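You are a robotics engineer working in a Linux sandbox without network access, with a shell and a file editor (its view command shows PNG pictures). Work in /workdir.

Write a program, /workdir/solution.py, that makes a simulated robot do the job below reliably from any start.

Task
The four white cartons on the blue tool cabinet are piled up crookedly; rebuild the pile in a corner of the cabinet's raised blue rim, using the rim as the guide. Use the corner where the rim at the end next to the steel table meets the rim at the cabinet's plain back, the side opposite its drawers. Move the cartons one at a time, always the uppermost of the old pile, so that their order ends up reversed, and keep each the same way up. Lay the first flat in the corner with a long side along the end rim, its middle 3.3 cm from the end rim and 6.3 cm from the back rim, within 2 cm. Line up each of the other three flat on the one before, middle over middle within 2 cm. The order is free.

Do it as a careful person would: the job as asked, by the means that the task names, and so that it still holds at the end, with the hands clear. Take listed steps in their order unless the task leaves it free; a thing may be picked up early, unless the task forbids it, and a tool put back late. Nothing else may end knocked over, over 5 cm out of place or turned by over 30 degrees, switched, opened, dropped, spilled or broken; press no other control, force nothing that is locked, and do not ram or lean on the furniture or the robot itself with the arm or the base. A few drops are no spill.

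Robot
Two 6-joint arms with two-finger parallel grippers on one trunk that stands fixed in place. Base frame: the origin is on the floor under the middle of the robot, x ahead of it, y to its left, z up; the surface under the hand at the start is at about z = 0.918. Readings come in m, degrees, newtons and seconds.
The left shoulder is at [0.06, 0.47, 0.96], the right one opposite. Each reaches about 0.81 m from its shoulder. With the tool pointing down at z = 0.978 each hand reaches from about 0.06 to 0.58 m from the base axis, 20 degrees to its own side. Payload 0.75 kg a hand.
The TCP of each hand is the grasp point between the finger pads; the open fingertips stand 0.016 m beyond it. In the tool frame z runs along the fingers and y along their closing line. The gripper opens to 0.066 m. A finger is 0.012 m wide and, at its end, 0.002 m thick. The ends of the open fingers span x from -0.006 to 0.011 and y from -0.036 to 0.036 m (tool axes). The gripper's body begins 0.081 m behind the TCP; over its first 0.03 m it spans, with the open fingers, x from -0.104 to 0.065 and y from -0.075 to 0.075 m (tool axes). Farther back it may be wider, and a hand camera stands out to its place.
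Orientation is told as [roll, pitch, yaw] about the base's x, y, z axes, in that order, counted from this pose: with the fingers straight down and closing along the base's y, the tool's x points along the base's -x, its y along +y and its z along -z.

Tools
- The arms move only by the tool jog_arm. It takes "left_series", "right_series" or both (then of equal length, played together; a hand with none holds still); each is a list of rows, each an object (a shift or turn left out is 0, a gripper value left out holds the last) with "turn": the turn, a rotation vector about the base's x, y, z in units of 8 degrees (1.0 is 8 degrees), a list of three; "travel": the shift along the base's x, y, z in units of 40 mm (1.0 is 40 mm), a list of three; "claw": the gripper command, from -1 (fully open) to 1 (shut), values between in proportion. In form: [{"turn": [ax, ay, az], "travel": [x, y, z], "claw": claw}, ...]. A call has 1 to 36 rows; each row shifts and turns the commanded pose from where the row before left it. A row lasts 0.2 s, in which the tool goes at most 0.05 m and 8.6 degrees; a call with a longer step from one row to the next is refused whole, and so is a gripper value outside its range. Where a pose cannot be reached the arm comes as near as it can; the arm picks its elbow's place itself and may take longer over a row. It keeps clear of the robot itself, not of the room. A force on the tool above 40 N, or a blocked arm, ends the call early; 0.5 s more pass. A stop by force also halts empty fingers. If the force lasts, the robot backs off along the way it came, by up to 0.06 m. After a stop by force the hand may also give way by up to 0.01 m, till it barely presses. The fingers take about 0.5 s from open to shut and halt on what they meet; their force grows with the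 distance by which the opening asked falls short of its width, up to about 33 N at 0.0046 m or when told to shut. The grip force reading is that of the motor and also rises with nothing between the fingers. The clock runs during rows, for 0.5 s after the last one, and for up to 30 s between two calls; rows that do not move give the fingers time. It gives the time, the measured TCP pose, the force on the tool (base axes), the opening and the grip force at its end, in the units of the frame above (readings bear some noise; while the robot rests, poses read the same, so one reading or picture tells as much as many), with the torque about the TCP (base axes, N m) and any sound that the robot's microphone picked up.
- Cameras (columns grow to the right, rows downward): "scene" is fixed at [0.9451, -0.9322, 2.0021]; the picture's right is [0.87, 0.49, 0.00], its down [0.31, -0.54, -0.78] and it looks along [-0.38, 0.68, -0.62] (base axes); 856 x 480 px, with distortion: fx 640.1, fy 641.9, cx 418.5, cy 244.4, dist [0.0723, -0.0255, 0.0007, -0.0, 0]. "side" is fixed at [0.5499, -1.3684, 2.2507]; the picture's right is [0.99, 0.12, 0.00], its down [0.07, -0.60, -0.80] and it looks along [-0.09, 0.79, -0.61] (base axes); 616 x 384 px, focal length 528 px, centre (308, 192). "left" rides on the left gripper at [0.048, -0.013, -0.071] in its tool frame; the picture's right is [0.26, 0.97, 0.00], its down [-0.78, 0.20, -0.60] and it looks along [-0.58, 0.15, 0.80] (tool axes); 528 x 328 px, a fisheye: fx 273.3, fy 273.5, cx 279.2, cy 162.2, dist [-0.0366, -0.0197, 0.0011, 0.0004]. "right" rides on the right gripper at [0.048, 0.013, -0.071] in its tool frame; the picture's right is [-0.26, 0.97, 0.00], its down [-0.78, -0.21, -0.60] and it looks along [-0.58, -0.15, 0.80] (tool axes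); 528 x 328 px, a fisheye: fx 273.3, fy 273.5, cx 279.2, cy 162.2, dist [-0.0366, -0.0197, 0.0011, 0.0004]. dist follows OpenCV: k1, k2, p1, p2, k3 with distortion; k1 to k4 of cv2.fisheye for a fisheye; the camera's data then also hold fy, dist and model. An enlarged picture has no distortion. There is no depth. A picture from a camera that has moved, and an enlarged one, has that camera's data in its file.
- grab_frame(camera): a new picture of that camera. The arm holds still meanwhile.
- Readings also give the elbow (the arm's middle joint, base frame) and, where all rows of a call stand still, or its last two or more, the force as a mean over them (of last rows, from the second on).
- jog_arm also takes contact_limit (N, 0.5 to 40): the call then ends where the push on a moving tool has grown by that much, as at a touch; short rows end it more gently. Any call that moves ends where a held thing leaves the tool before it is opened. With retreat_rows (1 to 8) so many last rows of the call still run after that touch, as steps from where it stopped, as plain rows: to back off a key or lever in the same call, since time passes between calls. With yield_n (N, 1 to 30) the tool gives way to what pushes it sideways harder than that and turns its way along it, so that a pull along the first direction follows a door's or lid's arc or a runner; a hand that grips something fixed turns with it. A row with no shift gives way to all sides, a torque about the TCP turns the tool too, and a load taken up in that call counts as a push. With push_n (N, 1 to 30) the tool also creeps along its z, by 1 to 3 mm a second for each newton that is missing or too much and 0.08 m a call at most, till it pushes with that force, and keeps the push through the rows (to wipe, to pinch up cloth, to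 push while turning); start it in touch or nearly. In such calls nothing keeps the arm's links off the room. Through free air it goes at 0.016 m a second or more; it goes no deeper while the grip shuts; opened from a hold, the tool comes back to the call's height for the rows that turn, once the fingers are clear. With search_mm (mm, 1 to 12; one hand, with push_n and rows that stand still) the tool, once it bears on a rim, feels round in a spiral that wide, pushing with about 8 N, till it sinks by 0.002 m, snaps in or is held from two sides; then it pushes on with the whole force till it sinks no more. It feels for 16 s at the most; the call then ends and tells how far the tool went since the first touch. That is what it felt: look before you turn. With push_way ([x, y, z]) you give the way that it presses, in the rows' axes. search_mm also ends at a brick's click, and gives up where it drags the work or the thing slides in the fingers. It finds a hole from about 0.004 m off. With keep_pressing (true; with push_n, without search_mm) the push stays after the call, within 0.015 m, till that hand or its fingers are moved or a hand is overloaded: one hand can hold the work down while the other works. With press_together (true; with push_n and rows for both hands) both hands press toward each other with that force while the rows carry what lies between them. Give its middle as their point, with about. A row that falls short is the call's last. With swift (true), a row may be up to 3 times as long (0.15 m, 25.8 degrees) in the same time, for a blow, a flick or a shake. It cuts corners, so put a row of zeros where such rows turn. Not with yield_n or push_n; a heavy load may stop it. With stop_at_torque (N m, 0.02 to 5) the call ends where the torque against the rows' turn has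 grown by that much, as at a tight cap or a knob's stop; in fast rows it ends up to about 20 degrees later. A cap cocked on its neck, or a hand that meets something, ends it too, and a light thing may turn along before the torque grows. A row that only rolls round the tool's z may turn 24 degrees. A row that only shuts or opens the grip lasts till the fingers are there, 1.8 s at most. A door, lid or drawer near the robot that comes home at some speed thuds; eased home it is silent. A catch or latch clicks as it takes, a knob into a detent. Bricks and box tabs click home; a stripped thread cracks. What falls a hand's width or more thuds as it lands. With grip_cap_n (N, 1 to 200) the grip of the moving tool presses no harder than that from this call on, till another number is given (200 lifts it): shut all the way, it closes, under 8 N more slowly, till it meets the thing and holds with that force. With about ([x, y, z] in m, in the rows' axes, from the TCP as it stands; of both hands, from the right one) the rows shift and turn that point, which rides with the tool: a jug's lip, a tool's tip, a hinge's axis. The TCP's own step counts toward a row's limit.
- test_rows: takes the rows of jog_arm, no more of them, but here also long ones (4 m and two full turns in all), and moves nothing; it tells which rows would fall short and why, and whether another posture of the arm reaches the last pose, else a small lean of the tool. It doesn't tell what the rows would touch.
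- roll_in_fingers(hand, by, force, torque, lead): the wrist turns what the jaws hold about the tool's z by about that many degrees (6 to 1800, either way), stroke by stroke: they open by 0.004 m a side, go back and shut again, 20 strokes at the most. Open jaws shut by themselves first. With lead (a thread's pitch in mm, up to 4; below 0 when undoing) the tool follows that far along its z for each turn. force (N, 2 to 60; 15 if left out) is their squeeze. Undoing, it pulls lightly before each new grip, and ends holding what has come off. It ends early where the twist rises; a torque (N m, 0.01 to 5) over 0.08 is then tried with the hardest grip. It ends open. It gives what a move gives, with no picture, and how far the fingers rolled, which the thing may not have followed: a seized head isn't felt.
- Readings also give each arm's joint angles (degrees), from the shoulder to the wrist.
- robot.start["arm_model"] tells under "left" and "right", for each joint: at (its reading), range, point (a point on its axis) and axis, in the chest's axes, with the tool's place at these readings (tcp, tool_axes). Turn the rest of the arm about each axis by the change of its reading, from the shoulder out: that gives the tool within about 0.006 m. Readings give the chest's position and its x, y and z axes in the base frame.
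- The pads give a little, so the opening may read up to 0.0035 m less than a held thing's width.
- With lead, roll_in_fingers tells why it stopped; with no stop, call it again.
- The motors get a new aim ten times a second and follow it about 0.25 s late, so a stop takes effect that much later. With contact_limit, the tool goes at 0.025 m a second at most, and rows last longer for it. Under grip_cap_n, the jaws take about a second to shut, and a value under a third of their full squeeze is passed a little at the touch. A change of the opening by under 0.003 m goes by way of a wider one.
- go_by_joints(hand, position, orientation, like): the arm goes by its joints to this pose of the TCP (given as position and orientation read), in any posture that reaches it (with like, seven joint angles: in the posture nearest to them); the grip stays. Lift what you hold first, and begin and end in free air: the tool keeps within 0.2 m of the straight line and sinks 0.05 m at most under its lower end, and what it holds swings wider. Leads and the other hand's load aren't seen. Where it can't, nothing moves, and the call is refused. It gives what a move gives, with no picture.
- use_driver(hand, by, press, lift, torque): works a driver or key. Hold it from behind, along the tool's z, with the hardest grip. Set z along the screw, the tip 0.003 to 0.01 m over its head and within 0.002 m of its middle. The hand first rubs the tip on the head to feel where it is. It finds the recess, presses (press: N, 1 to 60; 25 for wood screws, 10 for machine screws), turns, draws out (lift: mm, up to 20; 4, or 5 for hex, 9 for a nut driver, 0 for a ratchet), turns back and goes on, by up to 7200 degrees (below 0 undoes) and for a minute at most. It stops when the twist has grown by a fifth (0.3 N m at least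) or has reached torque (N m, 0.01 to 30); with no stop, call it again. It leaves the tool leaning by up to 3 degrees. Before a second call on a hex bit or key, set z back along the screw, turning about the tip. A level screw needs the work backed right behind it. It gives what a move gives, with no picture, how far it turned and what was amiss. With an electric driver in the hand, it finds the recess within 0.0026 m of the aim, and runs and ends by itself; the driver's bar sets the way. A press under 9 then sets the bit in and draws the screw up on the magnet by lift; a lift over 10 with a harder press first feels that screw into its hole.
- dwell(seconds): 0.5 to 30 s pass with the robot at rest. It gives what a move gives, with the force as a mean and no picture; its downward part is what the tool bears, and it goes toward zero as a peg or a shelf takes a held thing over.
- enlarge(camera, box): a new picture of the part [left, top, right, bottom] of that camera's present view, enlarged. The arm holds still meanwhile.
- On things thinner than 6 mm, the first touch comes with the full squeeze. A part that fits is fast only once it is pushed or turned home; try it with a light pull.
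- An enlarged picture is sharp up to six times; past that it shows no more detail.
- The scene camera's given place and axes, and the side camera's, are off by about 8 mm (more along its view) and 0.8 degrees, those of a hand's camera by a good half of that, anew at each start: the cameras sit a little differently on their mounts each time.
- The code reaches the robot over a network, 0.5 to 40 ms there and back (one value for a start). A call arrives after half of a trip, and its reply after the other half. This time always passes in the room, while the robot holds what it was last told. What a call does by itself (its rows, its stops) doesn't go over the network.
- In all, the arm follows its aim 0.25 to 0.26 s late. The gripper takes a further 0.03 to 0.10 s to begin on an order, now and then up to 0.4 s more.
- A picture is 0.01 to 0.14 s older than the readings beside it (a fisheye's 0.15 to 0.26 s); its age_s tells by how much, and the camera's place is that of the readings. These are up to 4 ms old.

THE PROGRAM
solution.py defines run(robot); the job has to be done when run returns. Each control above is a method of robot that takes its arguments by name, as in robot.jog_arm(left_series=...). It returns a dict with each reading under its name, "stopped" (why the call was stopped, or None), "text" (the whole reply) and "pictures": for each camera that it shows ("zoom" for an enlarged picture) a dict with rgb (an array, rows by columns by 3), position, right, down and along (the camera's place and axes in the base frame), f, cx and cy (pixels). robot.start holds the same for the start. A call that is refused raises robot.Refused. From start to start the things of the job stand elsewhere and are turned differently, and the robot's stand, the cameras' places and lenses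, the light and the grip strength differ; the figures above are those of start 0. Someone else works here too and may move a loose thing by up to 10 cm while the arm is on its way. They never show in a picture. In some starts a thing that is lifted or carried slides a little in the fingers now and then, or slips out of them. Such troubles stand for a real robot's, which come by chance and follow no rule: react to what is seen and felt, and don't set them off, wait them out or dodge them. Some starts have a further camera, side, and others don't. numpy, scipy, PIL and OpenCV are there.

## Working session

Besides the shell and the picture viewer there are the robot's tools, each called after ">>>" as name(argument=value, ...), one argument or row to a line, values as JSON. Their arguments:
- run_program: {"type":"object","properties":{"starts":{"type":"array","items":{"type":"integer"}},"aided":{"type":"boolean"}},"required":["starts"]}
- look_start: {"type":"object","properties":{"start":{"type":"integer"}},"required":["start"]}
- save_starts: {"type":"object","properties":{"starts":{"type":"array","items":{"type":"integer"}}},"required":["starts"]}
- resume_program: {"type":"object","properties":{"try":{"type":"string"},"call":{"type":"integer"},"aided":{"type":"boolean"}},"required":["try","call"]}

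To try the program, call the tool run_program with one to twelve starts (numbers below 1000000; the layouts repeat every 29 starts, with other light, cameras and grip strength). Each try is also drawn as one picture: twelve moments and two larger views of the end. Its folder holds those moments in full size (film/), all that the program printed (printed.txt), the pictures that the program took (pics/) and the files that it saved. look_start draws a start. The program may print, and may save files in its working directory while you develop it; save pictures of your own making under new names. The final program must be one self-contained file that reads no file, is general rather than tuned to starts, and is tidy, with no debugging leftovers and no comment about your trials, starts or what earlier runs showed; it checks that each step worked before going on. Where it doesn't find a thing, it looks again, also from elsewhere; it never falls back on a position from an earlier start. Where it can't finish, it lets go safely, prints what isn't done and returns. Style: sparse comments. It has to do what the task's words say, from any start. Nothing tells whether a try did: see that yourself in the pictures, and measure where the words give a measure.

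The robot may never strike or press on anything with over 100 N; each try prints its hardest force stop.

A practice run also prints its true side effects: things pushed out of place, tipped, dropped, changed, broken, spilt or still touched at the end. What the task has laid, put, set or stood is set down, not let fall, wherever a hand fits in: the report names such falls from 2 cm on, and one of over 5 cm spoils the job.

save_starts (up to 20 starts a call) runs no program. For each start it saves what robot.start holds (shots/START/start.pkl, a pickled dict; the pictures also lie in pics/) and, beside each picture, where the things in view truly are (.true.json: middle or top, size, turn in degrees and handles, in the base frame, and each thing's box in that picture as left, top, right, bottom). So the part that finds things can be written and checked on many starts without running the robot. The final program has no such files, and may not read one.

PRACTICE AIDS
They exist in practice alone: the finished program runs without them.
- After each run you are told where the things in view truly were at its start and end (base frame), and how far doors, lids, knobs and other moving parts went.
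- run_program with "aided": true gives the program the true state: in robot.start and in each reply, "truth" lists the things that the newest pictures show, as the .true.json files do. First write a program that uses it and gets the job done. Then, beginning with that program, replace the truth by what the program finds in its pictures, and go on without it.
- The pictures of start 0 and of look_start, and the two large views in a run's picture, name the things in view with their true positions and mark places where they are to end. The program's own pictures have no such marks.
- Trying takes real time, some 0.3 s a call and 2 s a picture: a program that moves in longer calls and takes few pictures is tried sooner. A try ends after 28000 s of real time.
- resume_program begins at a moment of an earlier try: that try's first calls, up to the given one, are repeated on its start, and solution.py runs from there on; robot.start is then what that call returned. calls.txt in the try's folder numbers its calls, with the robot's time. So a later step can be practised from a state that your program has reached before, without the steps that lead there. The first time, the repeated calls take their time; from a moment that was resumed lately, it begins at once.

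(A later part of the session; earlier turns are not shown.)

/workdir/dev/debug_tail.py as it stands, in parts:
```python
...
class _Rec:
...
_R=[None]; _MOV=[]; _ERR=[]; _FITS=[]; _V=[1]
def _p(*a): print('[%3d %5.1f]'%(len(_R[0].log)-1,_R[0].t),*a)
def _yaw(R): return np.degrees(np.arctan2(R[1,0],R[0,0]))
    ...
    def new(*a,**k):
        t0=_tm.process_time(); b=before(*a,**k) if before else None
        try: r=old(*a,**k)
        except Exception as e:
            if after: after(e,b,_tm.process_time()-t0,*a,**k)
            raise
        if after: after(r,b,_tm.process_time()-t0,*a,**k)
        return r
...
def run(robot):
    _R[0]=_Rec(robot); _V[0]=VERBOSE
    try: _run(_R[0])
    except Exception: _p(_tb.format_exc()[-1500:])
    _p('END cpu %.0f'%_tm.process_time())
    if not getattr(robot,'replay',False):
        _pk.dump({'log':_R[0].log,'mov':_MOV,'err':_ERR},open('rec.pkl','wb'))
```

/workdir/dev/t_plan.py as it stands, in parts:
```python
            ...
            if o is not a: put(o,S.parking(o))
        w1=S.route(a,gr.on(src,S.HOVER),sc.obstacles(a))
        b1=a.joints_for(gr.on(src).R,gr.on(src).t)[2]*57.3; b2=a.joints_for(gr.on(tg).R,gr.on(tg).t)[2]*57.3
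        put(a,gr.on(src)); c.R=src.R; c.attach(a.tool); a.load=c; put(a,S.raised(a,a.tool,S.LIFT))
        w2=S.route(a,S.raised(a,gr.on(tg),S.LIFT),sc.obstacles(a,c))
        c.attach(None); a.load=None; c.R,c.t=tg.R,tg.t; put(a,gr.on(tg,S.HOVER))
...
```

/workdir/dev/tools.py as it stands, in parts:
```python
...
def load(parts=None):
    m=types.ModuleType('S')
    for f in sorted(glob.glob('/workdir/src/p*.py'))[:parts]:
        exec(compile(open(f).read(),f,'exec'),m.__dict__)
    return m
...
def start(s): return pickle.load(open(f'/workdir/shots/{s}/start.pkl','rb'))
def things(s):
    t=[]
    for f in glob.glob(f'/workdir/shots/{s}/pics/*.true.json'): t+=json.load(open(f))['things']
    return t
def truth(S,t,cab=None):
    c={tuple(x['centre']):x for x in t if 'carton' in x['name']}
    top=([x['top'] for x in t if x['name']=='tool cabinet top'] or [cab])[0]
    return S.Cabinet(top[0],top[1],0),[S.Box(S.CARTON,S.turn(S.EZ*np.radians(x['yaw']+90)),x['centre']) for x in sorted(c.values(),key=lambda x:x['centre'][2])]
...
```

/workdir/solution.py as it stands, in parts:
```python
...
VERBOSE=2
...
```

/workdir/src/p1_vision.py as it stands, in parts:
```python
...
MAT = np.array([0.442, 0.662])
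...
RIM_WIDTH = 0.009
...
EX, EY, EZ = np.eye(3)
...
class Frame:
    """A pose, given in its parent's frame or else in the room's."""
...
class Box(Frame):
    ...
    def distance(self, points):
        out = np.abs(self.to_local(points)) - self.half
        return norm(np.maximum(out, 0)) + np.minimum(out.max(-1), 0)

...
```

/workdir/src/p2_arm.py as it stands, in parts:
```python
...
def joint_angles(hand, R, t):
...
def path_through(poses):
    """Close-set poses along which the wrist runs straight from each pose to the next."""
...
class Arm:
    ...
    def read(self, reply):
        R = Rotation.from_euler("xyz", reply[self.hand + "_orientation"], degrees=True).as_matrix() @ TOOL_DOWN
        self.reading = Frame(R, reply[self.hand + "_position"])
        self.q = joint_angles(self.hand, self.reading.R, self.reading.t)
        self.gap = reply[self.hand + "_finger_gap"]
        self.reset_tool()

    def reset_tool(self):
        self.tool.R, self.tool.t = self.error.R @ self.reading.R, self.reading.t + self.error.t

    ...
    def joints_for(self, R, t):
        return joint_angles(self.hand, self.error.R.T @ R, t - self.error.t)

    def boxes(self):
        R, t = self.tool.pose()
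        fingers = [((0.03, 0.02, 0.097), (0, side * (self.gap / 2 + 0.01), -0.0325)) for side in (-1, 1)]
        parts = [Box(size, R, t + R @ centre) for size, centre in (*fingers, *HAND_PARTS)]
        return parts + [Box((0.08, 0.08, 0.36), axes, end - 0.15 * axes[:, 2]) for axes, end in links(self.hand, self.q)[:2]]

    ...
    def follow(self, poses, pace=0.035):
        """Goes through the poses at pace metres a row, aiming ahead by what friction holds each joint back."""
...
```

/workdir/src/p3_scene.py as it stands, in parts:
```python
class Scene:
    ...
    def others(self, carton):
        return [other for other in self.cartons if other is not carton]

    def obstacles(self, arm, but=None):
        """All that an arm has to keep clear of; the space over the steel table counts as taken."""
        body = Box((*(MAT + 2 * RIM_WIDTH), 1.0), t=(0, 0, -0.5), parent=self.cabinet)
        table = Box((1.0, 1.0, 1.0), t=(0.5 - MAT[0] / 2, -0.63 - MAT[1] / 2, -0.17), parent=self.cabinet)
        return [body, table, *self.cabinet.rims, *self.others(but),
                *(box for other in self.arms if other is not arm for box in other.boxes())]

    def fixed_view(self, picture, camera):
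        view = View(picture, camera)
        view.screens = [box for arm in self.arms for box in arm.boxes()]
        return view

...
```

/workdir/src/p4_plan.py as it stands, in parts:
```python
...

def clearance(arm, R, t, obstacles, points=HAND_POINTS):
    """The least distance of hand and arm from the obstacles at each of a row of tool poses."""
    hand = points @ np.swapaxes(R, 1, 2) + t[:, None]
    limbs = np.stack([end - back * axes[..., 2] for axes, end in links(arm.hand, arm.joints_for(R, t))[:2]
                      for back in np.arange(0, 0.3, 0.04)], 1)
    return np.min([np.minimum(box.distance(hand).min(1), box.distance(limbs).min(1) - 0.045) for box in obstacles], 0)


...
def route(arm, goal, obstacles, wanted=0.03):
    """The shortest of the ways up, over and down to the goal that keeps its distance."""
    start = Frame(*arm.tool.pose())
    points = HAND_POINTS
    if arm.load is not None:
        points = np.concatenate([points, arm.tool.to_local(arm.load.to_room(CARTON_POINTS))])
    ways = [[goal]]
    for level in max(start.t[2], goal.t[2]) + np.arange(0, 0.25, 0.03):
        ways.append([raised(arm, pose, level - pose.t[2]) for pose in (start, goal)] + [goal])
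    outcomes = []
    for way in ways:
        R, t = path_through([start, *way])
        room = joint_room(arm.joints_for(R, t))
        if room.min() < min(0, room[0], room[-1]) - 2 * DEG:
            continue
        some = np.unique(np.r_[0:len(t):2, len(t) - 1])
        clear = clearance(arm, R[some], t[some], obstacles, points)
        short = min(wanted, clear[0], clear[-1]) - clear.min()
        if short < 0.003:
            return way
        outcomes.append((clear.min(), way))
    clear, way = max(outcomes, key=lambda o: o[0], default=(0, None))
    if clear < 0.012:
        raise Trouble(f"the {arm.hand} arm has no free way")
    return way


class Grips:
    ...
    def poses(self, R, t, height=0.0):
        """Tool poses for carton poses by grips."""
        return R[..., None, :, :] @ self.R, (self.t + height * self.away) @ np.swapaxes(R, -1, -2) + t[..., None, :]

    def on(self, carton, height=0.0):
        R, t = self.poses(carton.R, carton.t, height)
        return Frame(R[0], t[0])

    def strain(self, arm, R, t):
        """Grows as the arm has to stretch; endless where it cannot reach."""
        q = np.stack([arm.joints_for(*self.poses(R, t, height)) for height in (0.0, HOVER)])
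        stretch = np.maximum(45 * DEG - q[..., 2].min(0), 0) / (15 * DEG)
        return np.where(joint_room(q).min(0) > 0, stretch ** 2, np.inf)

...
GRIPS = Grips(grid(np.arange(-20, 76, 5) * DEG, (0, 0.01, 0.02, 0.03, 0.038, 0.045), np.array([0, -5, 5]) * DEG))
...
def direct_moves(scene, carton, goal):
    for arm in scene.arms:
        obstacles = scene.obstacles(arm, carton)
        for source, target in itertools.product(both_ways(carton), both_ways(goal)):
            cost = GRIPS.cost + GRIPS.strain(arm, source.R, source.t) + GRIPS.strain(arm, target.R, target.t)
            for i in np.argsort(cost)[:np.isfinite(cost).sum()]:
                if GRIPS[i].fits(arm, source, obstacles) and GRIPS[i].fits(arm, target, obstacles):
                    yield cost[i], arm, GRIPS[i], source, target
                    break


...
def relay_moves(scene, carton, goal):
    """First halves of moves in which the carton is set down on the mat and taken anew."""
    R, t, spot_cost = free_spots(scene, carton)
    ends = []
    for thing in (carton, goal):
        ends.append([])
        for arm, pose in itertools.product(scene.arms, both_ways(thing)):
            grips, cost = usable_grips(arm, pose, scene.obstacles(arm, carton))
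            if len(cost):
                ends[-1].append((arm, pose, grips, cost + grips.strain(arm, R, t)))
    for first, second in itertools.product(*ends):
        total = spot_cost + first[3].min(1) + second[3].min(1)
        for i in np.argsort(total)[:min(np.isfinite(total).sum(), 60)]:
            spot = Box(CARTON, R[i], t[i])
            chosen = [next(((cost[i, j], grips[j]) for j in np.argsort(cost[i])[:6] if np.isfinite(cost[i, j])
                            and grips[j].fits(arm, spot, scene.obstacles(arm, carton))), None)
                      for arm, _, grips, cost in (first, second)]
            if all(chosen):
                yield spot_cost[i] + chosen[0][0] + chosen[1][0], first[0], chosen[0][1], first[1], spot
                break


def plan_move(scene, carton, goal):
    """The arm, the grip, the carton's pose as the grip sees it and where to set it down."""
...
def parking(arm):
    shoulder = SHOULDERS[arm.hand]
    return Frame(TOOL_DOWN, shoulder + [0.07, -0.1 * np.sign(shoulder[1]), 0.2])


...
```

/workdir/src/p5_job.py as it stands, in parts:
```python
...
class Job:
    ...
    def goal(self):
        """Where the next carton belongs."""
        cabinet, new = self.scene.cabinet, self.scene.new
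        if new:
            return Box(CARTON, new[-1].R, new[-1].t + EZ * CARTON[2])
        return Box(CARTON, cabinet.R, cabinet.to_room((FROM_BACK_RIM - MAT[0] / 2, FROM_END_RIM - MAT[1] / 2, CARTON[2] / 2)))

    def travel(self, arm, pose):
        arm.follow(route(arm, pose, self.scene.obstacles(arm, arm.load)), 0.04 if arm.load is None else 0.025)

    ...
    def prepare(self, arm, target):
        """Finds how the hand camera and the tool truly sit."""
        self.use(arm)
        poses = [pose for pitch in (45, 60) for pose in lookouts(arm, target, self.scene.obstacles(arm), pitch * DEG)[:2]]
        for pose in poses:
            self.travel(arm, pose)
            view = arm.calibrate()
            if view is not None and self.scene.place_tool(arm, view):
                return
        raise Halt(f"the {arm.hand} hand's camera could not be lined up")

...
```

```bash
cd /workdir; python3 - <<'E'
p='/workdir/src/p3_scene.py'
s=open(p).read()
a=s.index('    def obstacles('); b=s.index('    def fixed_view')
s=s[:a]+'''    def obstacles(self, but=None):
        """What the hands have to keep clear of; the space over the steel table counts as taken."""
        body = Box((*(MAT + 2 * RIM_WIDTH), 1.0), t=(0, 0, -0.5), parent=self.cabinet)
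        table = Box((1.0, 1.0, 1.0), t=(0.5 - MAT[0] / 2, -0.63 - MAT[1] / 2, -0.17), parent=self.cabinet)
        return [body, table, *self.cabinet.rims, *self.others(but)]

'''+s[b:]
open(p,'w').write(s)
p='/workdir/src/p4_plan.py'
s=open(p).read()
s=s.replace('''    for arm in scene.arms:
        obstacles = scene.obstacles(arm, carton)
''','''    obstacles = scene.obstacles(carton)
    for arm in scene.arms:
''').replace("scene.obstacles(arm, carton)","obstacles").replace("""    ends = []
""","""    obstacles = scene.obstacles(carton)
    ends = []
""")
open(p,'w').write(s)
p='/workdir/src/p5_job.py'
s=open(p).read()
s=s.replace('''        arm.follow(route(arm, pose, self.scene.obstacles(arm, arm.load)), 0.04 if arm.load is None else 0.025)''',
'''        obstacles = self.scene.obstacles(arm.load) + [box for other in self.arms if other is not arm for box in other.boxes()]
        arm.follow(route(arm, pose, obstacles), 0.04 if arm.load is None else 0.025)''').replace("self.scene.obstacles(arm)","self.scene.obstacles()")
open(p,'w').write(s)
E
sed -i 's/sc.obstacles(a,c)/sc.obstacles(c)/; s/sc.obstacles(a)/sc.obstacles()/g' dev/t_plan.py
cat > /tmp/a.py <<'E'
from dev.tools import *
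S=load()
class Rb: pass
rb=Rb(); rb.start=start(3)
J=S.Job(rb); sc=J.scene
sc.cabinet,sc.old=truth(S,things(3))
def put(a,p):
    a.reading=p; a.q=S.joint_angles(a.hand,p.R,p.t); a.reset_tool()
for a in J.arms: put(a,S.parking(a))
g=J.goal(); c=sc.old[-1]
a,gr,src,tg=S.plan_move(sc,c,g); print(c.t,g.t,gr.table)
R,t=S.path_through([a.tool,gr.on(src,S.HOVER)])
print(np.round(a.joints_for(R,t)[::4]*57.3))
print(np.round([S.clearance(a,R[::4],t[::4],[o]) for o in sc.obstacles()],3).T)
E
./py /tmp/a.py;./py dev/t_plan.py 0 29
```

```text
[ 0.495 -0.117  1.03 ] [ 0.342 -0.118  0.91 ] [[0.78539816 0.         0.        ]]
[[ 55. -29.  93.   0. 116.  55.]
 [ 55. -26.  93.  -3. 112.  54.]
 [ 55. -23.  93.  -5. 107.  54.]
 [ 55. -20.  92.  -7. 103.  54.]
 [ 55. -16.  91.  -9.  99.  54.]
 [ 55. -13.  90. -12.  95.  54.]
 [ 55. -10.  89. -14.  92.  55.]
 [ 55.  -6.  87. -16.  88.  56.]
 [ 55.  -2.  85. -19.  85.  57.]
 [ 55.   1.  83. -21.  83.  58.]
 [ 55.   5.  80. -24.  80.  59.]
 [ 55.   9.  78. -26.  78.  60.]
 [ 55.  12.  74. -29.  76.  61.]
 [ 55.  16.  71. -32.  75.  62.]
 [ 55.  20.  67. -34.  74.  63.]
 [ 55.  24.  63. -37.  73.  64.]
 [ 55.  29.  58. -39.  72.  65.]]
[[ 0.338  0.05   0.332  0.61   0.332  0.876  0.396  0.374  0.335  0.315]
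 [ 0.316  0.033  0.309  0.592  0.309  0.86   0.38   0.356  0.317  0.295]
 [ 0.296  0.02   0.288  0.574  0.288  0.844  0.358  0.34   0.3    0.276]
 [ 0.277  0.016  0.269  0.557  0.269  0.825  0.333  0.321  0.285  0.258]
 [ 0.26   0.011  0.252  0.54   0.252  0.805  0.308  0.294  0.266  0.242]
 [ 0.244  0.005  0.236  0.525  0.236  0.786  0.284  0.269  0.239  0.227]
 [ 0.232 -0.001  0.223  0.508  0.223  0.767  0.261  0.244  0.213  0.203]
 [ 0.222 -0.007  0.213  0.485  0.213  0.748  0.239  0.22   0.188  0.176]
 [ 0.214 -0.015  0.206  0.462  0.206  0.729  0.22   0.197  0.165  0.15 ]
 [ 0.208 -0.019  0.203  0.44   0.199  0.709  0.202  0.177  0.142  0.124]
 [ 0.203 -0.005  0.204  0.419  0.194  0.691  0.187  0.158  0.122  0.1  ]
 [ 0.2    0.01   0.209  0.399  0.191  0.673  0.174  0.141  0.105  0.078]
 [ 0.198  0.025  0.217  0.381  0.189  0.655  0.164  0.128  0.09   0.059]
 [ 0.197  0.037  0.226  0.363  0.189  0.638  0.159  0.119  0.08   0.046]
 [ 0.196  0.033  0.232  0.346  0.189  0.621  0.156  0.116  0.076  0.037]
 [ 0.195  0.03   0.23   0.329  0.187  0.604  0.155  0.115  0.075  0.035]
 [ 0.195  0.026  0.229  0.314  0.186  0.587  0.155  0.115  0.075  0.035]]
0 L25/0/0(78,51); L30/0/0(87,49); L40/0/0(104,50); L45/0/0(110,47); 0.3s look [23, 3]
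1 L45/0/0(68,34); L50/0/0(67,33); L55/10/0(93,33); L20/0/0(55,58)> Trouble('the right arm has no free way') 2.2s look [23, 5]
2 L50/10/0(68,30); L55/10/0(62,29); L55/10/5(91,34); L25/0/0(56,49)> Trouble('the right arm has no free way') 3.9s look [23, 8]
3 Trouble('the right arm has no free way') 0.2s look [23, 4]
4 L40/0/0(53,47)> R40/0/0(42,95); L40/0/0(51,47)> R40/0/0(42,91); L35/0/0(62,41)> R40/0/0(42,87); L35/0/0(62,41)> R40/0/0(42,81); 2.7s look [23, 10]
5 Trouble('the right arm has no free way') 0.1s look [23, 4]
6 L45/0/0(78,34); R50/0/0(37,82); L55/10/0(102,33); R50/10/0(26,74); 2.8s look [23, 5]
7 L35/0/0(45,73); L35/0/0(46,69); L25/0/0(47,57); L30/0/0(57,53); 0.2s look [24, 3]
8 L50/10/5(75,28); R40/0/0(48,93); L15/0/0(53,87)> R45/10/0(29,92); R40/0/0(45,83); 4.8s look [23, 4]
9 L50/0/0(47,38); L50/10/0(36,35); L55/10/0(73,33); L35/0/0(44,66)> Trouble('the right arm has no free way') 3.2s look [23, 5]
10 R55/10/0(32,103); R40/0/0(43,93); L35/0/0(41,71)> R35/0/0(38,86); Trouble('the right arm has no free way') 2.5s look [23, 4]
11 L40/0/0(48,60); L45/0/0(45,59); L40/0/0(67,50); L10/0/5(33,65)> L45/0/0(90,47); 1.9s look [23, 3]
12 L40/0/0(51,76); L40/0/0(49,72); L30/0/0(52,61); L30/0/0(55,53); 0.2s look [24, 3]
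13 L45/0/0(70,42); L45/0/0(65,37); L50/0/0(89,34); L15/0/0(54,65)> R40/0/0(45,71); 1.5s look [23, 4]
14 L25/0/0(80,51); L30/0/0(90,49); L40/0/0(106,50); L45/0/0(113,47); 0.3s look [23, 3]
15 L25/0/0(58,92); L20/0/0(58,85); L15/0/0(58,76); L15/0/0(64,69); 0.2s look [25, 2]
16 L50/0/0(42,38); Trouble('the right arm has no free way') 0.1s look [23, 5]
17 L35/0/0(50,73); L40/0/0(50,72); L25/0/0(55,57); L10/0/5(43,42); 2.2s look [24, 3]
18 R55/20/0(30,115); R45/0/0(45,106); L45/0/0(43,64)> R30/0/0(42,93); R45/0/0(41,97); 2.3s look [22, 5]
19 L50/10/5(73,28); R40/0/0(45,93); L20/0/0(55,86)> R45/10/0(29,92); R40/0/0(42,83); 4.9s look [23, 4]
20 Trouble('the right arm has no free way') 0.1s look [23, 4]
21 L35/0/0(51,57); L35/0/0(50,53); L40/0/0(73,50); L45/0/0(75,47); 0.2s look [23, 3]
22 L35/0/0(53,57); L35/0/0(50,53); L40/0/0(75,50); L45/0/0(75,47); 0.2s look [23, 3]
23 L45/0/0(48,57); L45/0/0(43,53); L45/0/0(65,47); L50/0/0(66,45); 0.2s look [24, 4]
24 L45/0/0(80,42); L45/0/0(77,37); L50/0/0(98,34); L15/0/0(66,65)> R40/0/0(45,71); 1.5s look [23, 4]
25 L30/0/0(53,48)> R15/0/0(51,83); L30/0/0(53,58)> R25/0/0(50,85); L20/0/0(58,50)> R25/0/0(50,80); L20/0/0(60,50)> R25/0/0(50,73); 4.8s look [23, 4]
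26 L60/20/5(22,55)> R15/0/0(66,94); R50/10/0(27,109); L50/20/0(30,53)> R15/0/0(59,84); R50/30/0(27,102); 2.7s look [22, 5]
27 L55/20/5(44,25); R45/10/0(40,92); L45/0/0(42,65)> R45/0/0(43,87); Trouble('the right arm has no free way') 3.0s look [23, 6]
28 L35/0/0(47,54)> R15/0/0(55,83); R55/10/0(31,101); L25/0/0(53,73)> R40/0/0(41,89); L20/0/0(47,50)> R25/0/0(50,73); 4.6s look [23, 4]
```

```bash
cd /workdir; python3 - <<'E'
p='/workdir/src/p3_scene.py'
s=open(p).read()
s=s.replace('''        table = Box((1.0, 1.0, 1.0), t=(0.5 - MAT[0] / 2, -0.63 - MAT[1] / 2, -0.17), parent=self.cabinet)
        return [body, table, *self.cabinet.rims, *self.others(but)]''','''        table = [Box((1.0, 1.0, 1.0), t=(0.5 - MAT[0] / 2, -0.5 - beyond - MAT[1] / 2, height - 0.5), parent=self.cabinet)
                 for beyond, height in ((0.08, 0.06), (0.2, 0.32))]
        return [body, *table, *self.cabinet.rims, *self.others(but)]''')
open(p,'w').write(s)
p='/workdir/src/p4_plan.py'
s=open(p).read()
s=s.replace('''    outcomes = []
    for way in ways:
''','''    for near, far in ((start, goal), (goal, start)):
        ways += [[Frame(near.R, near.t + EY * share * (far.t - near.t)), goal] for share in (0.6, 1.0)]
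    outcomes = []
    for way in ways:
''').replace("The shortest of the ways up, over and down to the goal that keeps its distance.","The first way to the goal, straight, over the top or round a corner, that keeps its distance.")
open(p,'w').write(s)
E
./py dev/t_plan.py 0 29; ./build 2
```

```text
0 L25/0/0(78,51); L30/0/0(87,49); L40/0/0(104,50); L45/0/0(110,47); 0.3s look [23, 4]
1 L45/0/0(68,34); L50/0/0(67,33); L55/10/0(93,33); L20/0/0(55,58)> Trouble('the right arm has no free way') 2.4s look [23, 7]
2 L50/10/0(68,30); L55/10/0(62,29); L55/10/5(91,34); L25/0/0(56,49)> Trouble('the right arm has no free way') 4.1s look [23, 9]
3 R35/0/0(52,95); R20/0/0(51,82); R25/0/0(48,80); Halt('a carton is out of reach') 2.2s look [23, 7]
4 L40/0/0(53,47)> R40/0/0(42,95); L40/0/0(51,47)> R40/0/0(42,91); L35/0/0(62,41)> R40/0/0(42,87); L35/0/0(62,41)> R40/0/0(42,81); 3.0s look [23, 12]
5 R50/0/0(44,89); R35/0/0(51,79); R45/0/0(36,80); Halt('a carton is out of reach') 2.2s look [23, 5]
6 L45/0/0(78,34); R50/0/0(37,82); L55/10/0(102,33); R50/10/0(26,74); 3.0s look [23, 7]
7 L35/0/0(45,73); L35/0/0(46,69); L25/0/0(47,57); L30/0/0(57,53); 0.2s look [24, 4]
8 L50/10/5(75,28); R40/0/0(48,93); L15/0/0(53,87)> R45/10/0(29,92); R40/0/0(45,83); 4.5s look [23, 7]
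9 L50/0/0(47,38); L50/10/0(36,35); L55/10/0(73,33); L35/0/0(44,66)> Trouble('the right arm has no free way') 3.7s look [23, 7]
10 R55/10/0(32,103); R40/0/0(43,93); L35/0/0(41,71)> R35/0/0(38,86); R40/0/0(41,83); 2.5s look [23, 7]
11 L40/0/0(48,60); L45/0/0(45,59); L40/0/0(67,50); L10/0/5(33,65)> L45/0/0(90,47); 2.1s look [23, 4]
12 L40/0/0(51,76); L40/0/0(49,72); L30/0/0(52,61); L30/0/0(55,53); 0.2s look [24, 4]
13 L45/0/0(70,42); L45/0/0(65,37); L50/0/0(89,34); L15/0/0(54,65)> R40/0/0(45,71); 1.5s look [23, 5]
14 L25/0/0(80,51); L30/0/0(90,49); L40/0/0(106,50); L45/0/0(113,47); 0.3s look [23, 4]
15 L25/0/0(58,92); L20/0/0(58,85); L15/0/0(58,76); L15/0/0(64,69); 0.2s look [25, 3]
16 L50/0/0(42,38); R50/10/0(25,83); L55/10/0(70,33); L40/0/0(45,68)> Trouble('the right arm has no free way') 2.4s look [23, 7]
17 L35/0/0(50,73); L40/0/0(50,72); L25/0/0(55,57); L10/0/5(43,42); 2.2s look [24, 4]
18 R55/20/0(30,115); R45/0/0(45,106); L45/0/0(43,64)> R30/0/0(42,93); R45/0/0(41,97); 1.8s look [22, 8]
19 L50/10/5(73,28); R40/0/0(45,93); L20/0/0(55,86)> R45/10/0(29,92); R40/0/0(42,83); 4.4s look [23, 7]
20 R50/0/0(45,89); R35/0/0(52,79); R45/0/0(37,80); Halt('a carton is out of reach') 2.1s look [23, 5]
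21 L35/0/0(51,57); L35/0/0(50,53); L40/0/0(73,50); L45/0/0(75,47); 0.2s look [23, 4]
22 L35/0/0(53,57); L35/0/0(50,53); L40/0/0(75,50); L45/0/0(75,47); 0.2s look [23, 4]
23 L45/0/0(48,57); L45/0/0(43,53); L45/0/0(65,47); L50/0/0(66,45); 0.2s look [24, 5]
24 L45/0/0(80,42); L45/0/0(77,37); L50/0/0(98,34); L15/0/0(66,65)> R40/0/0(45,71); 1.6s look [23, 5]
25 L30/0/0(53,48)> R15/0/0(51,83); L30/0/0(53,58)> R25/0/0(50,85); L20/0/0(58,50)> R25/0/0(50,80); L20/0/0(60,50)> R25/0/0(50,73); 4.0s look [23, 7]
26 L60/20/5(22,55)> R15/0/0(66,94); R50/10/0(27,109); L50/20/0(30,53)> R15/0/0(59,84); R50/30/0(27,102); 2.6s look [22, 8]
27 L55/20/5(44,25); R45/10/0(40,92); L45/0/0(42,65)> R45/0/0(43,87); R45/10/0(34,83); 3.2s look [23, 7]
28 L35/0/0(47,54)> R15/0/0(55,83); R55/10/0(31,101); L25/0/0(53,73)> R40/0/0(41,89); L20/0/0(47,50)> R25/0/0(50,73); 3.9s look [23, 7]
1299 solution.py
```

>>> run_program(
  starts=[15],
  aided=true,
)

```text
start 15: the program ran to its end; ended at 161 s after 147 calls; force stops 0; side effects: none; picture: runs/006_start15/film.png
truly, at the start (base frame, m): white carton middle [0.569, 0.29, 1.03], turned -95.0 degrees; tool cabinet top top [0.5, 0.43, 0.89], turned 90.0 degrees; white carton middle [0.559, 0.295, 0.99], turned -74.0 degrees; white carton middle [0.57, 0.29, 0.95], turned -108.0 degrees; white carton middle [0.564, 0.29, 0.91], turned -90.0 degrees; spray cleaner trigger middle [0.34, -0.257, 1.143], turned to -0.0 degrees (shut 0.0, open 20.0); ink pad middle [0.335, -0.45, 0.926], turned 90.0 degrees; rubber stamp middle [0.34, -0.58, 0.957], turned 90.0 degrees; spray cleaner middle [0.34, -0.22, 1.053], turned 90.0 degrees; batch record pad middle [0.485, -0.53, 0.921], turned 90.0 degrees; sponge middle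 [0.495, -0.375, 0.934]; stop gate middle [0.572, -0.606, 0.981], turned to 0.0 degrees (shut 0.0, open 90.0); drain jug middle [0.49, -0.21, 0.99], turned 90.0 degrees
truly, at the end (base frame, m): white carton middle [0.341, 0.128, 0.91], turned -90.0 degrees; tool cabinet top top [0.5, 0.43, 0.89], turned 90.0 degrees; white carton middle [0.338, 0.128, 0.95], turned -89.0 degrees; white carton middle [0.341, 0.131, 0.99], turned -88.0 degrees; white carton middle [0.343, 0.132, 1.03], turned -87.0 degrees; spray cleaner trigger middle [0.34, -0.257, 1.143], turned to -0.0 degrees (shut 0.0, open 20.0); spray cleaner middle [0.34, -0.22, 1.053], turned 90.0 degrees; ink pad middle [0.335, -0.45, 0.926], turned 90.0 degrees; rubber stamp middle [0.34, -0.58, 0.957], turned 90.0 degrees; drain jug middle [0.49, -0.21, 0.99], turned 90.0 degrees; sponge middle [0.495, -0.375, 0.934]
truly, parts that move: spray cleaner trigger turns from 0 (shut) to 20 (open) degrees: -0 at the start, -0 to -0 on the way, -0 at the end; stop gate turns from 0 (shut) to 90 (open) degrees: 0 at the start, 0 to 0 on the way, 0 at the end; top tool cabinet drawer slides from 0 (shut) to 375 (open) mm: 0 at the start, 0 to 0 on the way, 0 at the end; second tool cabinet drawer slides from 0 (shut) to 375 (open) mm: 0 at the start, 0 to 0 on the way, 0 at the end; third tool cabinet drawer slides from 0 (shut) to 375 (open) mm: 0 at the start, 0 to 0 on the way, 0 at the end; fourth tool cabinet drawer slides from 0 (shut) to 375 (open) mm: 0 at the start, 0 to 0 on the way, 0 at the end
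0.3 0.6 -0.5 yaw -0.3 tilt 0.4/0
[119 130.2]    follow left to 560 290 958 miss -0.8 -3.4 0.2 rot -0.3 -0.1 -0.3 sense -1 +1 -1 +1 +1 -1 bend 63 n 1
[121 131.2] watch 0.1s 100/53 99/105 0/0 0/0 0/0  err -1.4 5.7 -2.3 r -5.3 3.2 3.4  vs truth 0.3 0.5 -0.5 yaw -0.3 tilt 0.3/0
[122 132.2]    follow left to 559 290 956 miss 0.7 2.1 -1.6 rot 0.0 0.0 0.1 sense +1 +1 +1 +1 -1 -1 bend 63 n 1
[123 133.1]    follow left to 559 290 954 miss -1.2 -1.2 -0.9 rot 0.1 0.2 -0.2 sense -1 +1 +1 +1 +1 -1 bend 63 n 1
[124 134.1]    follow left to 558 290 953 miss -1.7 1.0 -1.6 rot 0.2 0.7 -0.2 sense +1 +1 +1 +1 +1 -1 bend 63 n 1
[125 135.0]    follow left to 556 290 952 miss 0.5 -1.6 0.1 rot 0.1 -0.3 0.1 sense -1 +1 +1 +1 +1 -1 bend 63 n 1
[125 135.0]    centred 1.6 mm in 4
[126 136.3]    follow left to 558 288 941 miss 1.4 0.9 2.5 rot -0.1 -0.5 -0.1 sense +1 +1 +1 +1 -1 -1 bend 64 n 1
[126 136.3]    centred 0.7 mm in 0
[127 137.8]    follow left to 562 289 929 miss -0.3 -0.2 0.7 rot -0.1 0.0 0.2 sense +1 +1 +1 +1 -1 -1 bend 65 n 1
[127 137.8]    centred 0.9 mm in 0
[128 139.3] claw 1.0 gap 0.0583
[129 141.0]    follow left to 562 290 959 miss 2.4 0.0 -5.5 rot 0.0 0.7 -0.1 sense +1 -1 -1 -1 +1 +1 bend 61 n 1
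[131 142.0] watch_load 0.1s 100/26 0/0 0/0 0/0 100/100  err -0.7 5.7 -2.1 r -5.4 3.4 3.4  vs truth 0.8 1.1 -1.0 yaw -0.7 tilt 0.9/1
[132 146.7]    follow left to 338 127 1080 miss 0.1 -3.7 7.6 rot 0.6 -1.3 -0.2 sense -1 +1 -1 +1 +1 -1 bend 56 n 3
[136 147.8] watch_load 0.6s 99/41 0/0 0/0 0/0 94/101 | 100/65 99/67 96/120 89/174 80/158 | 89/59 76/66 79/112 85/161 77/140  err -4.7 3.9 -4.4 r -2.6 5.4 1.4  vs truth -0.7 0.4 -1.2 yaw -0.2 tilt 3.6/4
[137 149.9]    follow left to 338 127 1064 miss 0.8 -0.1 -2.2 rot 0.3 0.1 0.0 sense +1 -1 +1 -1 -1 -1 bend 64 n 1
[139 150.9] watch_load 0.2s 100/38 0/0 0/0 0/0 94/100  err -3.3 4.1 -4.7 r -2.9 5.3 2.3  vs truth 0.7 0.3 -1.7 yaw -0.5 tilt 0.6/1
[140 152.7]    follow left to 340 128 1047 miss 0.5 1.8 3.0 rot -0.3 -0.1 0.0 sense +1 -1 +1 +1 -1 -1 bend 67 n 1
[141 154.3] claw -1.0 gap 0.0661
[142 156.4]    follow left to 334 130 1107 miss -1.0 -1.0 0.4 rot -0.1 -0.3 -0.1 sense -1 +1 -1 +1 +1 +1 bend 56 n 1
[146 157.4] watch 0.6s 98/96 0/0 0/0 0/0 100/80 | 100/67 97/74 99/120 97/138 91/186 | 89/71 73/69 77/113 89/116 92/144  err -4.3 3.4 -6.1 r -2.6 5.2 1.5  vs truth -1.2 0.1 -1.3 yaw -0.3 tilt 0.3/0
[147 161.0]    follow left to 130 370 1160 miss -1.5 0.1 7.8 rot -0.6 -0.6 0.3 sense -1 -1 +1 -1 +1 -1 bend 89 n 1
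[147 161.0] END cpu 22
```

View /workdir/runs/006_start15/film.png

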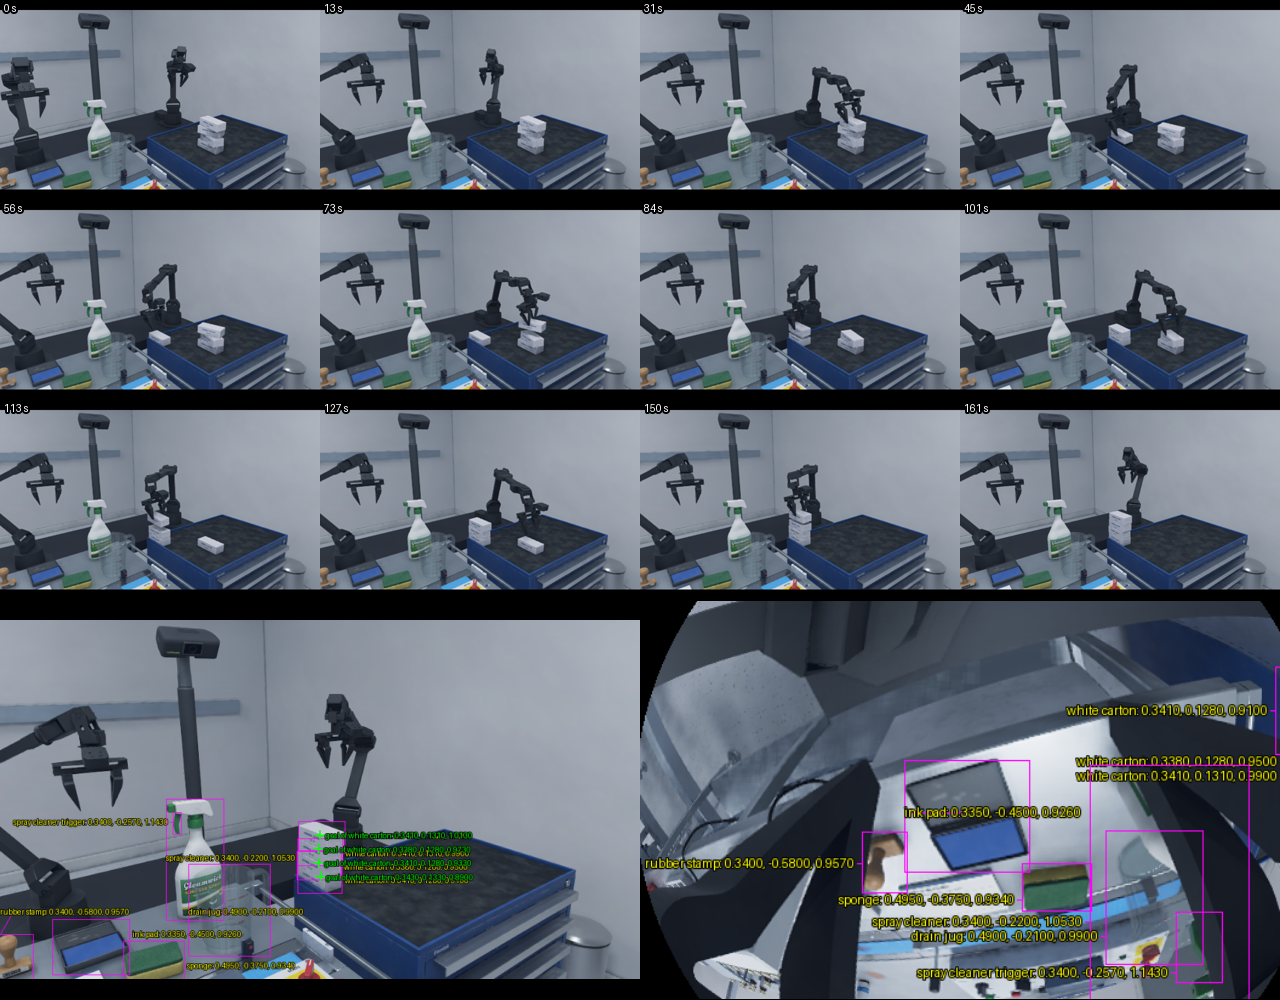

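```bash
cd /workdir; head -62 runs/006_start15/printed.txt | cut -c1-230; ls runs/006_start15/pics | head -30 | tr '\n' ' '
```

```text
[  1   2.1]    follow left to 130 370 1160 miss 0.0 2.5 1.7 rot -0.1 -0.2 -0.1 sense -1 -1 +1 +1 +1 -1 bend 92 n 1
[  2   4.9]    follow right to 130 -370 1160 miss 1.5 0.7 0.0 rot -0.5 -0.3 -0.0 sense +1 -1 +1 -1 +1 +1 bend 93 n 1
[  6   4.9] survey 10.8s 98/155 93/40 84/42 90/36 94/61 | 93/97 97/27 77/36 95/33 95/44 | 99/211 99/125 77/135 97/114 83/206 | 100/116 97/88 93/112 97/101 89/147  vs truth -0.5 0.8 -0.4 yaw 0.2 tilt 0.4/0
[  6   4.9]   cab 0.498 0.432 0.890 0.1
[  6   4.9]    0.561 0.294 0.910 -0.2 vs truth -0.8 1.4 0.4 yaw -0.4 tilt 0.4/0
[  6   4.9]    0.568 0.293 0.950 161.7 vs truth -0.1 0.5 0.3 yaw -0.4 tilt 0.6/0
[  6   4.9]    0.556 0.299 0.991 17.0 vs truth -1.0 1.6 0.7 yaw 0.8 tilt 0.6/0
[  6   4.9]    0.566 0.293 1.030 175.3 vs truth -0.5 0.8 -0.4 yaw 0.2 tilt 0.4/0
[  8   4.9] confirm 0.4s 99/147 98/62 79/133 96/113 82/203 | 99/97 93/43 98/109 98/101 92/145  vs truth -0.5 0.9 -0.4 yaw 0.2 tilt 0.4/0
[  8   4.9] PLAN 0.0s left grip 20 0 0 from 0.566 0.293 1.030 -5 to 0.340 0.134 0.910 0 direct
[  9  20.1]    follow left to 360 452 1179 miss -1.6 0.3 -2.7 rot -0.2 0.7 -0.2 sense +1 +1 -1 -1 -1 +1 bend 95 n 1
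[ 11  21.1] calibrate left 0.98/116 3.4 -0.1 -8.8 0.0 -0.0 -0.2
[ 11  21.1] place_tool 0.3s 100/51 73/11 66/13 84/49 78/73  err 0.0 0.0 13.2 r -5.9 -1.6 0.6  vs truth -0.5 0.9 -0.4 yaw 0.2 tilt 0.4/0
[ 11  21.1] PLAN 0.0s left grip 25 0 0 from 0.569 0.290 1.030 -5 to 0.342 0.130 0.910 0 direct
[ 12  24.8]    follow left to 552 290 1106 miss 2.4 -1.9 -9.0 rot 0.4 0.4 -0.0 sense -1 +1 -1 +1 +1 -1 bend 48 n 1
[ 14  25.8] watch 0.1s 100/50 0/0 50/2 85/7 99/107  err -2.3 7.0 -2.4 r -5.8 3.1 1.2  vs truth -0.2 3.3 -0.1 yaw -0.5 tilt 0.4/0
[ 15  27.3]    follow left to 559 293 1078 miss -0.2 -0.7 -3.4 rot 0.2 0.7 -0.2 sense -1 -1 +1 +1 -1 -1 bend 54 n 1
[ 17  28.3] watch 0.1s 100/58 0/0 0/0 32/3 98/100  err -1.5 7.0 -2.9 r -5.8 3.1 1.6  vs truth -0.2 2.5 -0.1 yaw -0.6 tilt 0.4/0
[ 17  28.3]    centred 0.0 mm in 0
[ 18  29.9]    follow left to 562 292 1061 miss -0.3 0.6 -1.1 rot 0.0 -0.5 0.3 sense +1 +1 +1 +1 -1 -1 bend 57 n 1
[ 18  29.9]    centred 0.7 mm in 0
[ 19  31.3]    follow left to 564 292 1049 miss -1.1 0.6 3.7 rot -0.1 -0.2 0.1 sense +1 +1 +1 +1 -1 -1 bend 58 n 1
[ 19  31.3]    centred 1.1 mm in 0
[ 20  32.8] claw 1.0 gap 0.0583
[ 21  34.5]    follow left to 563 293 1082 miss 0.5 0.4 -2.4 rot -0.1 0.3 -0.0 sense +1 +1 -1 -1 +1 +1 bend 52 n 1
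[ 23  35.5] watch_load 0.1s 99/57 0/0 0/0 0/0 98/103  err -2.6 7.1 -2.9 r -5.8 3.0 1.5  vs truth -0.2 3.2 0.1 yaw -0.3 tilt 0.8/0
[ 24  40.0]    follow left to 343 137 963 miss -3.8 -0.0 4.0 rot 0.7 -0.8 -0.3 sense -1 +1 +1 +1 -1 -1 bend 85 n 3
[ 28  41.0] watch_load 0.6s 90/98 92/32 68/32 60/31 99/104 | 98/154 98/43 89/14 95/44 68/155 | 69/76 99/43 96/22 84/50 88/117  err -3.6 9.4 -6.4 r -2.2 5.2 4.6  vs truth -0.9 0.1 -0.0 yaw -0.7 tilt 4.4/5
[ 29  42.9]    follow left to 344 137 947 miss 2.9 0.9 -1.1 rot 0.6 0.2 0.5 sense +1 -1 +1 +1 -1 -1 bend 89 n 1
[ 33  43.9] watch_load 0.6s 93/92 92/19 62/33 79/27 99/103 | 97/163 100/44 86/16 86/50 61/152 | 69/94 99/46 85/26 96/28 84/136  err -1.8 10.6 -6.2 r -2.1 5.2 4.8  vs truth -0.5 0.6 -0.9 yaw -0.2 tilt 0.7/1
[ 34  45.4]    follow left to 344 137 947 miss -1.3 -0.5 -1.1 rot -0.4 0.0 0.0 sense -1 -1 +1 -1 -1 -1 bend 90 n 1
[ 38  46.4] watch_load 0.6s 85/75 96/19 55/32 77/28 99/104 | 98/160 98/40 94/13 90/43 61/154 | 66/81 99/43 96/22 93/27 82/140  err -1.9 10.3 -5.8 r -2.0 5.2 4.9  vs truth -1.0 0.9 -0.6 yaw -0.1 tilt 0.4/0
[ 39  48.5]    follow left to 343 136 936 miss -0.6 2.2 3.3 rot -0.2 -0.1 -0.2 sense +1 +1 +1 +1 -1 -1 bend 91 n 1
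[ 40  50.4]    follow left to 334 127 935 miss -0.2 -1.6 0.6 rot -0.0 -0.1 -0.3 sense -1 +1 -1 +1 +1 -1 bend 90 n 1
[ 41  51.8]    follow left to 334 125 930 miss 0.1 0.0 2.9 rot 0.0 -0.1 0.1 sense -1 +1 +1 +1 -1 -1 bend 90 n 1
[ 42  53.5] claw -1.0 gap 0.0658
[ 43  55.6]    follow left to 321 125 989 miss 0.8 -1.2 -4.7 rot 0.3 -0.1 0.1 sense -1 -1 -1 -1 +1 +1 bend 85 n 1
[ 47  56.6] watch 0.5s 97/105 93/19 77/30 68/36 100/76 | 99/128 99/28 0/0 92/27 82/150 | 82/58 100/41 95/20 97/32 78/119  err -0.8 8.3 -7.4 r -1.6 5.5 4.7  vs truth -0.0 -0.2 -0.4 yaw 0.2 tilt 0.2/0
[ 49  56.6] confirm 0.5s 99/203 99/117 76/133 93/213 76/32 | 100/145 95/88 94/111 95/164 90/20  vs truth -0.6 1.0 -0.3 yaw 0.2 tilt 0.3/0
[ 49  56.6] PLAN 0.0s left grip 15 0 0 from 0.558 0.295 0.990 16 to 0.340 0.126 0.950 0 direct
[ 50  60.8]    follow left to 550 292 1066 miss 2.3 0.3 -0.8 rot -0.7 0.8 0.1 sense +1 +1 -1 -1 +1 +1 bend 45 n 3
[ 52  61.8] watch 0.1s 98/50 0/0 94/52 98/78 0/0  err -1.5 3.6 -2.1 r -5.5 3.1 1.2  vs truth -0.4 0.9 -0.3 yaw -0.6 tilt 0.2/0
[ 53  63.6]    follow left to 554 293 1038 miss -1.6 -1.7 -2.4 rot 0.0 -0.3 -0.1 sense -1 +1 +1 +1 -1 -1 bend 50 n 1
[ 55  64.6] watch 0.1s 99/40 0/0 92/31 98/107 0/0  err -2.5 4.0 -3.6 r -5.6 3.1 1.9  vs truth -0.6 0.9 -0.4 yaw -0.5 tilt 0.2/0
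[ 56  65.7]    follow left to 552 293 1033 miss 0.9 1.5 -1.8 rot 0.1 0.2 0.1 sense +1 +1 +1 +1 -1 -1 bend 49 n 1
[ 57  66.6]    follow left to 552 293 1032 miss -1.2 -1.1 -2.3 rot 0.1 0.3 0.1 sense -1 +1 +1 +1 -1 -1 bend 50 n 1
[ 57  66.6]    centred 0.7 mm in 2
[ 58  67.9]    follow left to 552 292 1021 miss 0.5 1.3 1.8 rot -0.1 -0.0 -0.1 sense +1 +1 +1 +1 -1 -1 bend 51 n 1
[ 58  67.9]    centred 0.4 mm in 0
[ 59  69.4]    follow left to 554 294 1009 miss -0.8 0.3 0.6 rot -0.1 -0.0 -0.0 sense +1 +1 +1 +1 -1 -1 bend 53 n 1
[ 59  69.4]    centred 0.8 mm in 0
[ 60  70.9] claw 1.0 gap 0.0582
[ 61  72.6]    follow left to 554 295 1039 miss 2.5 -0.1 1.1 rot 0.3 -0.0 -0.0 sense +1 +1 -1 -1 +1 +1 bend 46 n 1
[ 63  73.6] watch_load 0.2s 100/33 0/0 97/26 0/0 96/104  err -1.5 3.6 -3.5 r -5.6 3.2 1.7  vs truth 0.4 0.7 -1.0 yaw 0.2 tilt 0.7/0
[ 64  77.6]    follow left to 335 125 1000 miss -4.2 -2.7 4.1 rot 0.5 -0.7 -0.2 sense -1 +1 +1 +1 -1 -1 bend 72 n 3
[ 68  78.6] watch_load 0.6s 100/66 88/31 97/42 0/0 88/101 | 99/92 91/28 0/0 82/131 82/152 | 79/54 100/39 100/44 78/120 79/140  err -3.4 5.4 -3.7 r -2.3 5.5 3.5  vs truth -1.1 0.9 -0.9 yaw -0.4 tilt 3.7/4
[ 69  80.7]    follow left to 337 125 984 miss 1.4 1.7 -2.7 rot 0.2 0.2 0.5 sense +1 -1 +1 -1 -1 -1 bend 78 n 1
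[ 71  81.7] watch_load 0.2s 99/65 92/25 92/44 0/0 93/103  err -2.1 6.5 -1.0 r -2.9 5.7 3.9  vs truth 0.3 0.7 1.6 yaw -0.6 tilt 0.8/1
[ 72  82.8]    follow left to 336 126 984 miss -0.6 1.4 0.5 rot -0.1 -0.4 -0.1 sense -1 -1 +1 +1 -1 -1 bend 79 n 1
[ 74  83.8] watch_load 0.2s 99/64 100/21 89/41 0/0 92/103  err -1.4 6.6 -0.3 r -2.9 5.9 4.0  vs truth 1.0 0.3 2.8 yaw -0.8 tilt 0.2/1
[ 75  85.8]    follow left to 336 127 967 miss -1.6 -0.7 5.7 rot -0.3 -0.1 -0.4 sense -1 +1 +1 +1 -1 -1 bend 81 n 1
[ 76  87.4] claw -1.0 gap 0.0660
000_left.json 000_left.png 000_right.json 000_right.png 000_scene.json 000_scene.png 000_side.json 000_side.png 003_scene.json 003_scene.png 004_side.json 004_side.png 005_zoom.json 005_zoom.png 007_zoom.json 007_zoom.png 008_zoom.json 008_zoom.png 009_zoom.json 009_zoom.png 013_left.json 013_left.png 017_left.json 017_left.png 020_left.json 020_left.png 027_left.json 027_left.png 031_left.json 031_left.png 
```

```bash
cd /workdir; python3 - <<'E'
p='/workdir/dev/debug_tail.py'
s=open(p).read()
s=s.replace("def _p(*a): print('[%3d %5.1f]'%(len(_R[0].log)-1,_R[0].t),*a)","_OUT=[None]\ndef _p(*a): print('[%3d %5.1f]'%(len(_R[0].log)-1,_R[0].t),*a,file=_OUT[0],flush=True)")
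s=s.replace("    _R[0]=_Rec(robot); _V[0]=VERBOSE\n","    _R[0]=_Rec(robot); _V[0]=VERBOSE; _w=_tm.time()\n    if not getattr(robot,'replay',False): _OUT[0]=open('dbg.txt','w')\n")
s=s.replace("    except Exception: _p(_tb.format_exc()[-1500:])","    except Exception as e: _p(_tb.format_exc()[-1500:]); print('CRASH',repr(e))")
s=s.replace("_p('END cpu %.0f'%_tm.process_time())","_p('END cpu %.0f wall %.0f'%(_tm.process_time(),_tm.time()-_w),_tm.ctime())")
open(p,'w').write(s)
E
cat > /tmp/a.py <<'E'
from dev.tools import *
S=load()
class Rb: pass
for s in (3,5,20):
    rb=Rb(); rb.start=start(s)
    J=S.Job(rb); sc=J.scene
    sc.cabinet,sc.old=truth(S,things(s)); sc.old=sc.old[:1]
    for i in range(3): sc.new.append(J.goal())
    a=J.arms[1]; c=sc.old[0]; g=J.goal(); print(c.t,g.t)
    st=S.GRIPS.strain(a,c.R,c.t)
    for i in np.nonzero(np.isfinite(st))[0]:
        gr=S.GRIPS[i]
        if gr.table[0,0]<0.3 and gr.table[0,1]<0.015 and gr.table[0,2]==0:
            R,t=(np.concatenate(x) for x in zip(*(gr.poses(c.R,c.t,h) for h in (0,S.ENTRY,S.HOVER))))
            print(fmt(gr.table[0]*[57.3,1000,57.3]),fmt(a.joints_for(R,t)[:,2]*57.3),fmt(S.clearance(a,R,t,sc.obstacles(c))*1000))
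E
./py /tmp/a.py
```

```text
[ 0.49  -0.117  0.91 ] [ 0.342 -0.118  1.03 ]
   0.0   10.0    0.0   35.8   29.6   20.9    4.3    4.5    5.6
   5.0    0.0    0.0   39.6   34.7   28.2    6.4    6.7    7.1
   5.0   10.0    0.0   43.5   38.9   33.2    7.3   10.1   10.4
  10.0    0.0    0.0   46.9   43.1   38.4    7.4   13.0   13.7
  10.0   10.0    0.0   50.1   46.6   42.2   -0.4   15.8   16.6
  15.0    0.0    0.0   53.2   50.3   46.6   -1.3    9.8   20.7
  15.0   10.0    0.0   56.1   53.2   49.7   -7.5    9.8   25.1
[ 0.49  -0.044  0.91 ] [ 0.342 -0.068  1.03 ]
[ 0.49  -0.047  0.91 ] [ 0.342 -0.068  1.03 ]
```

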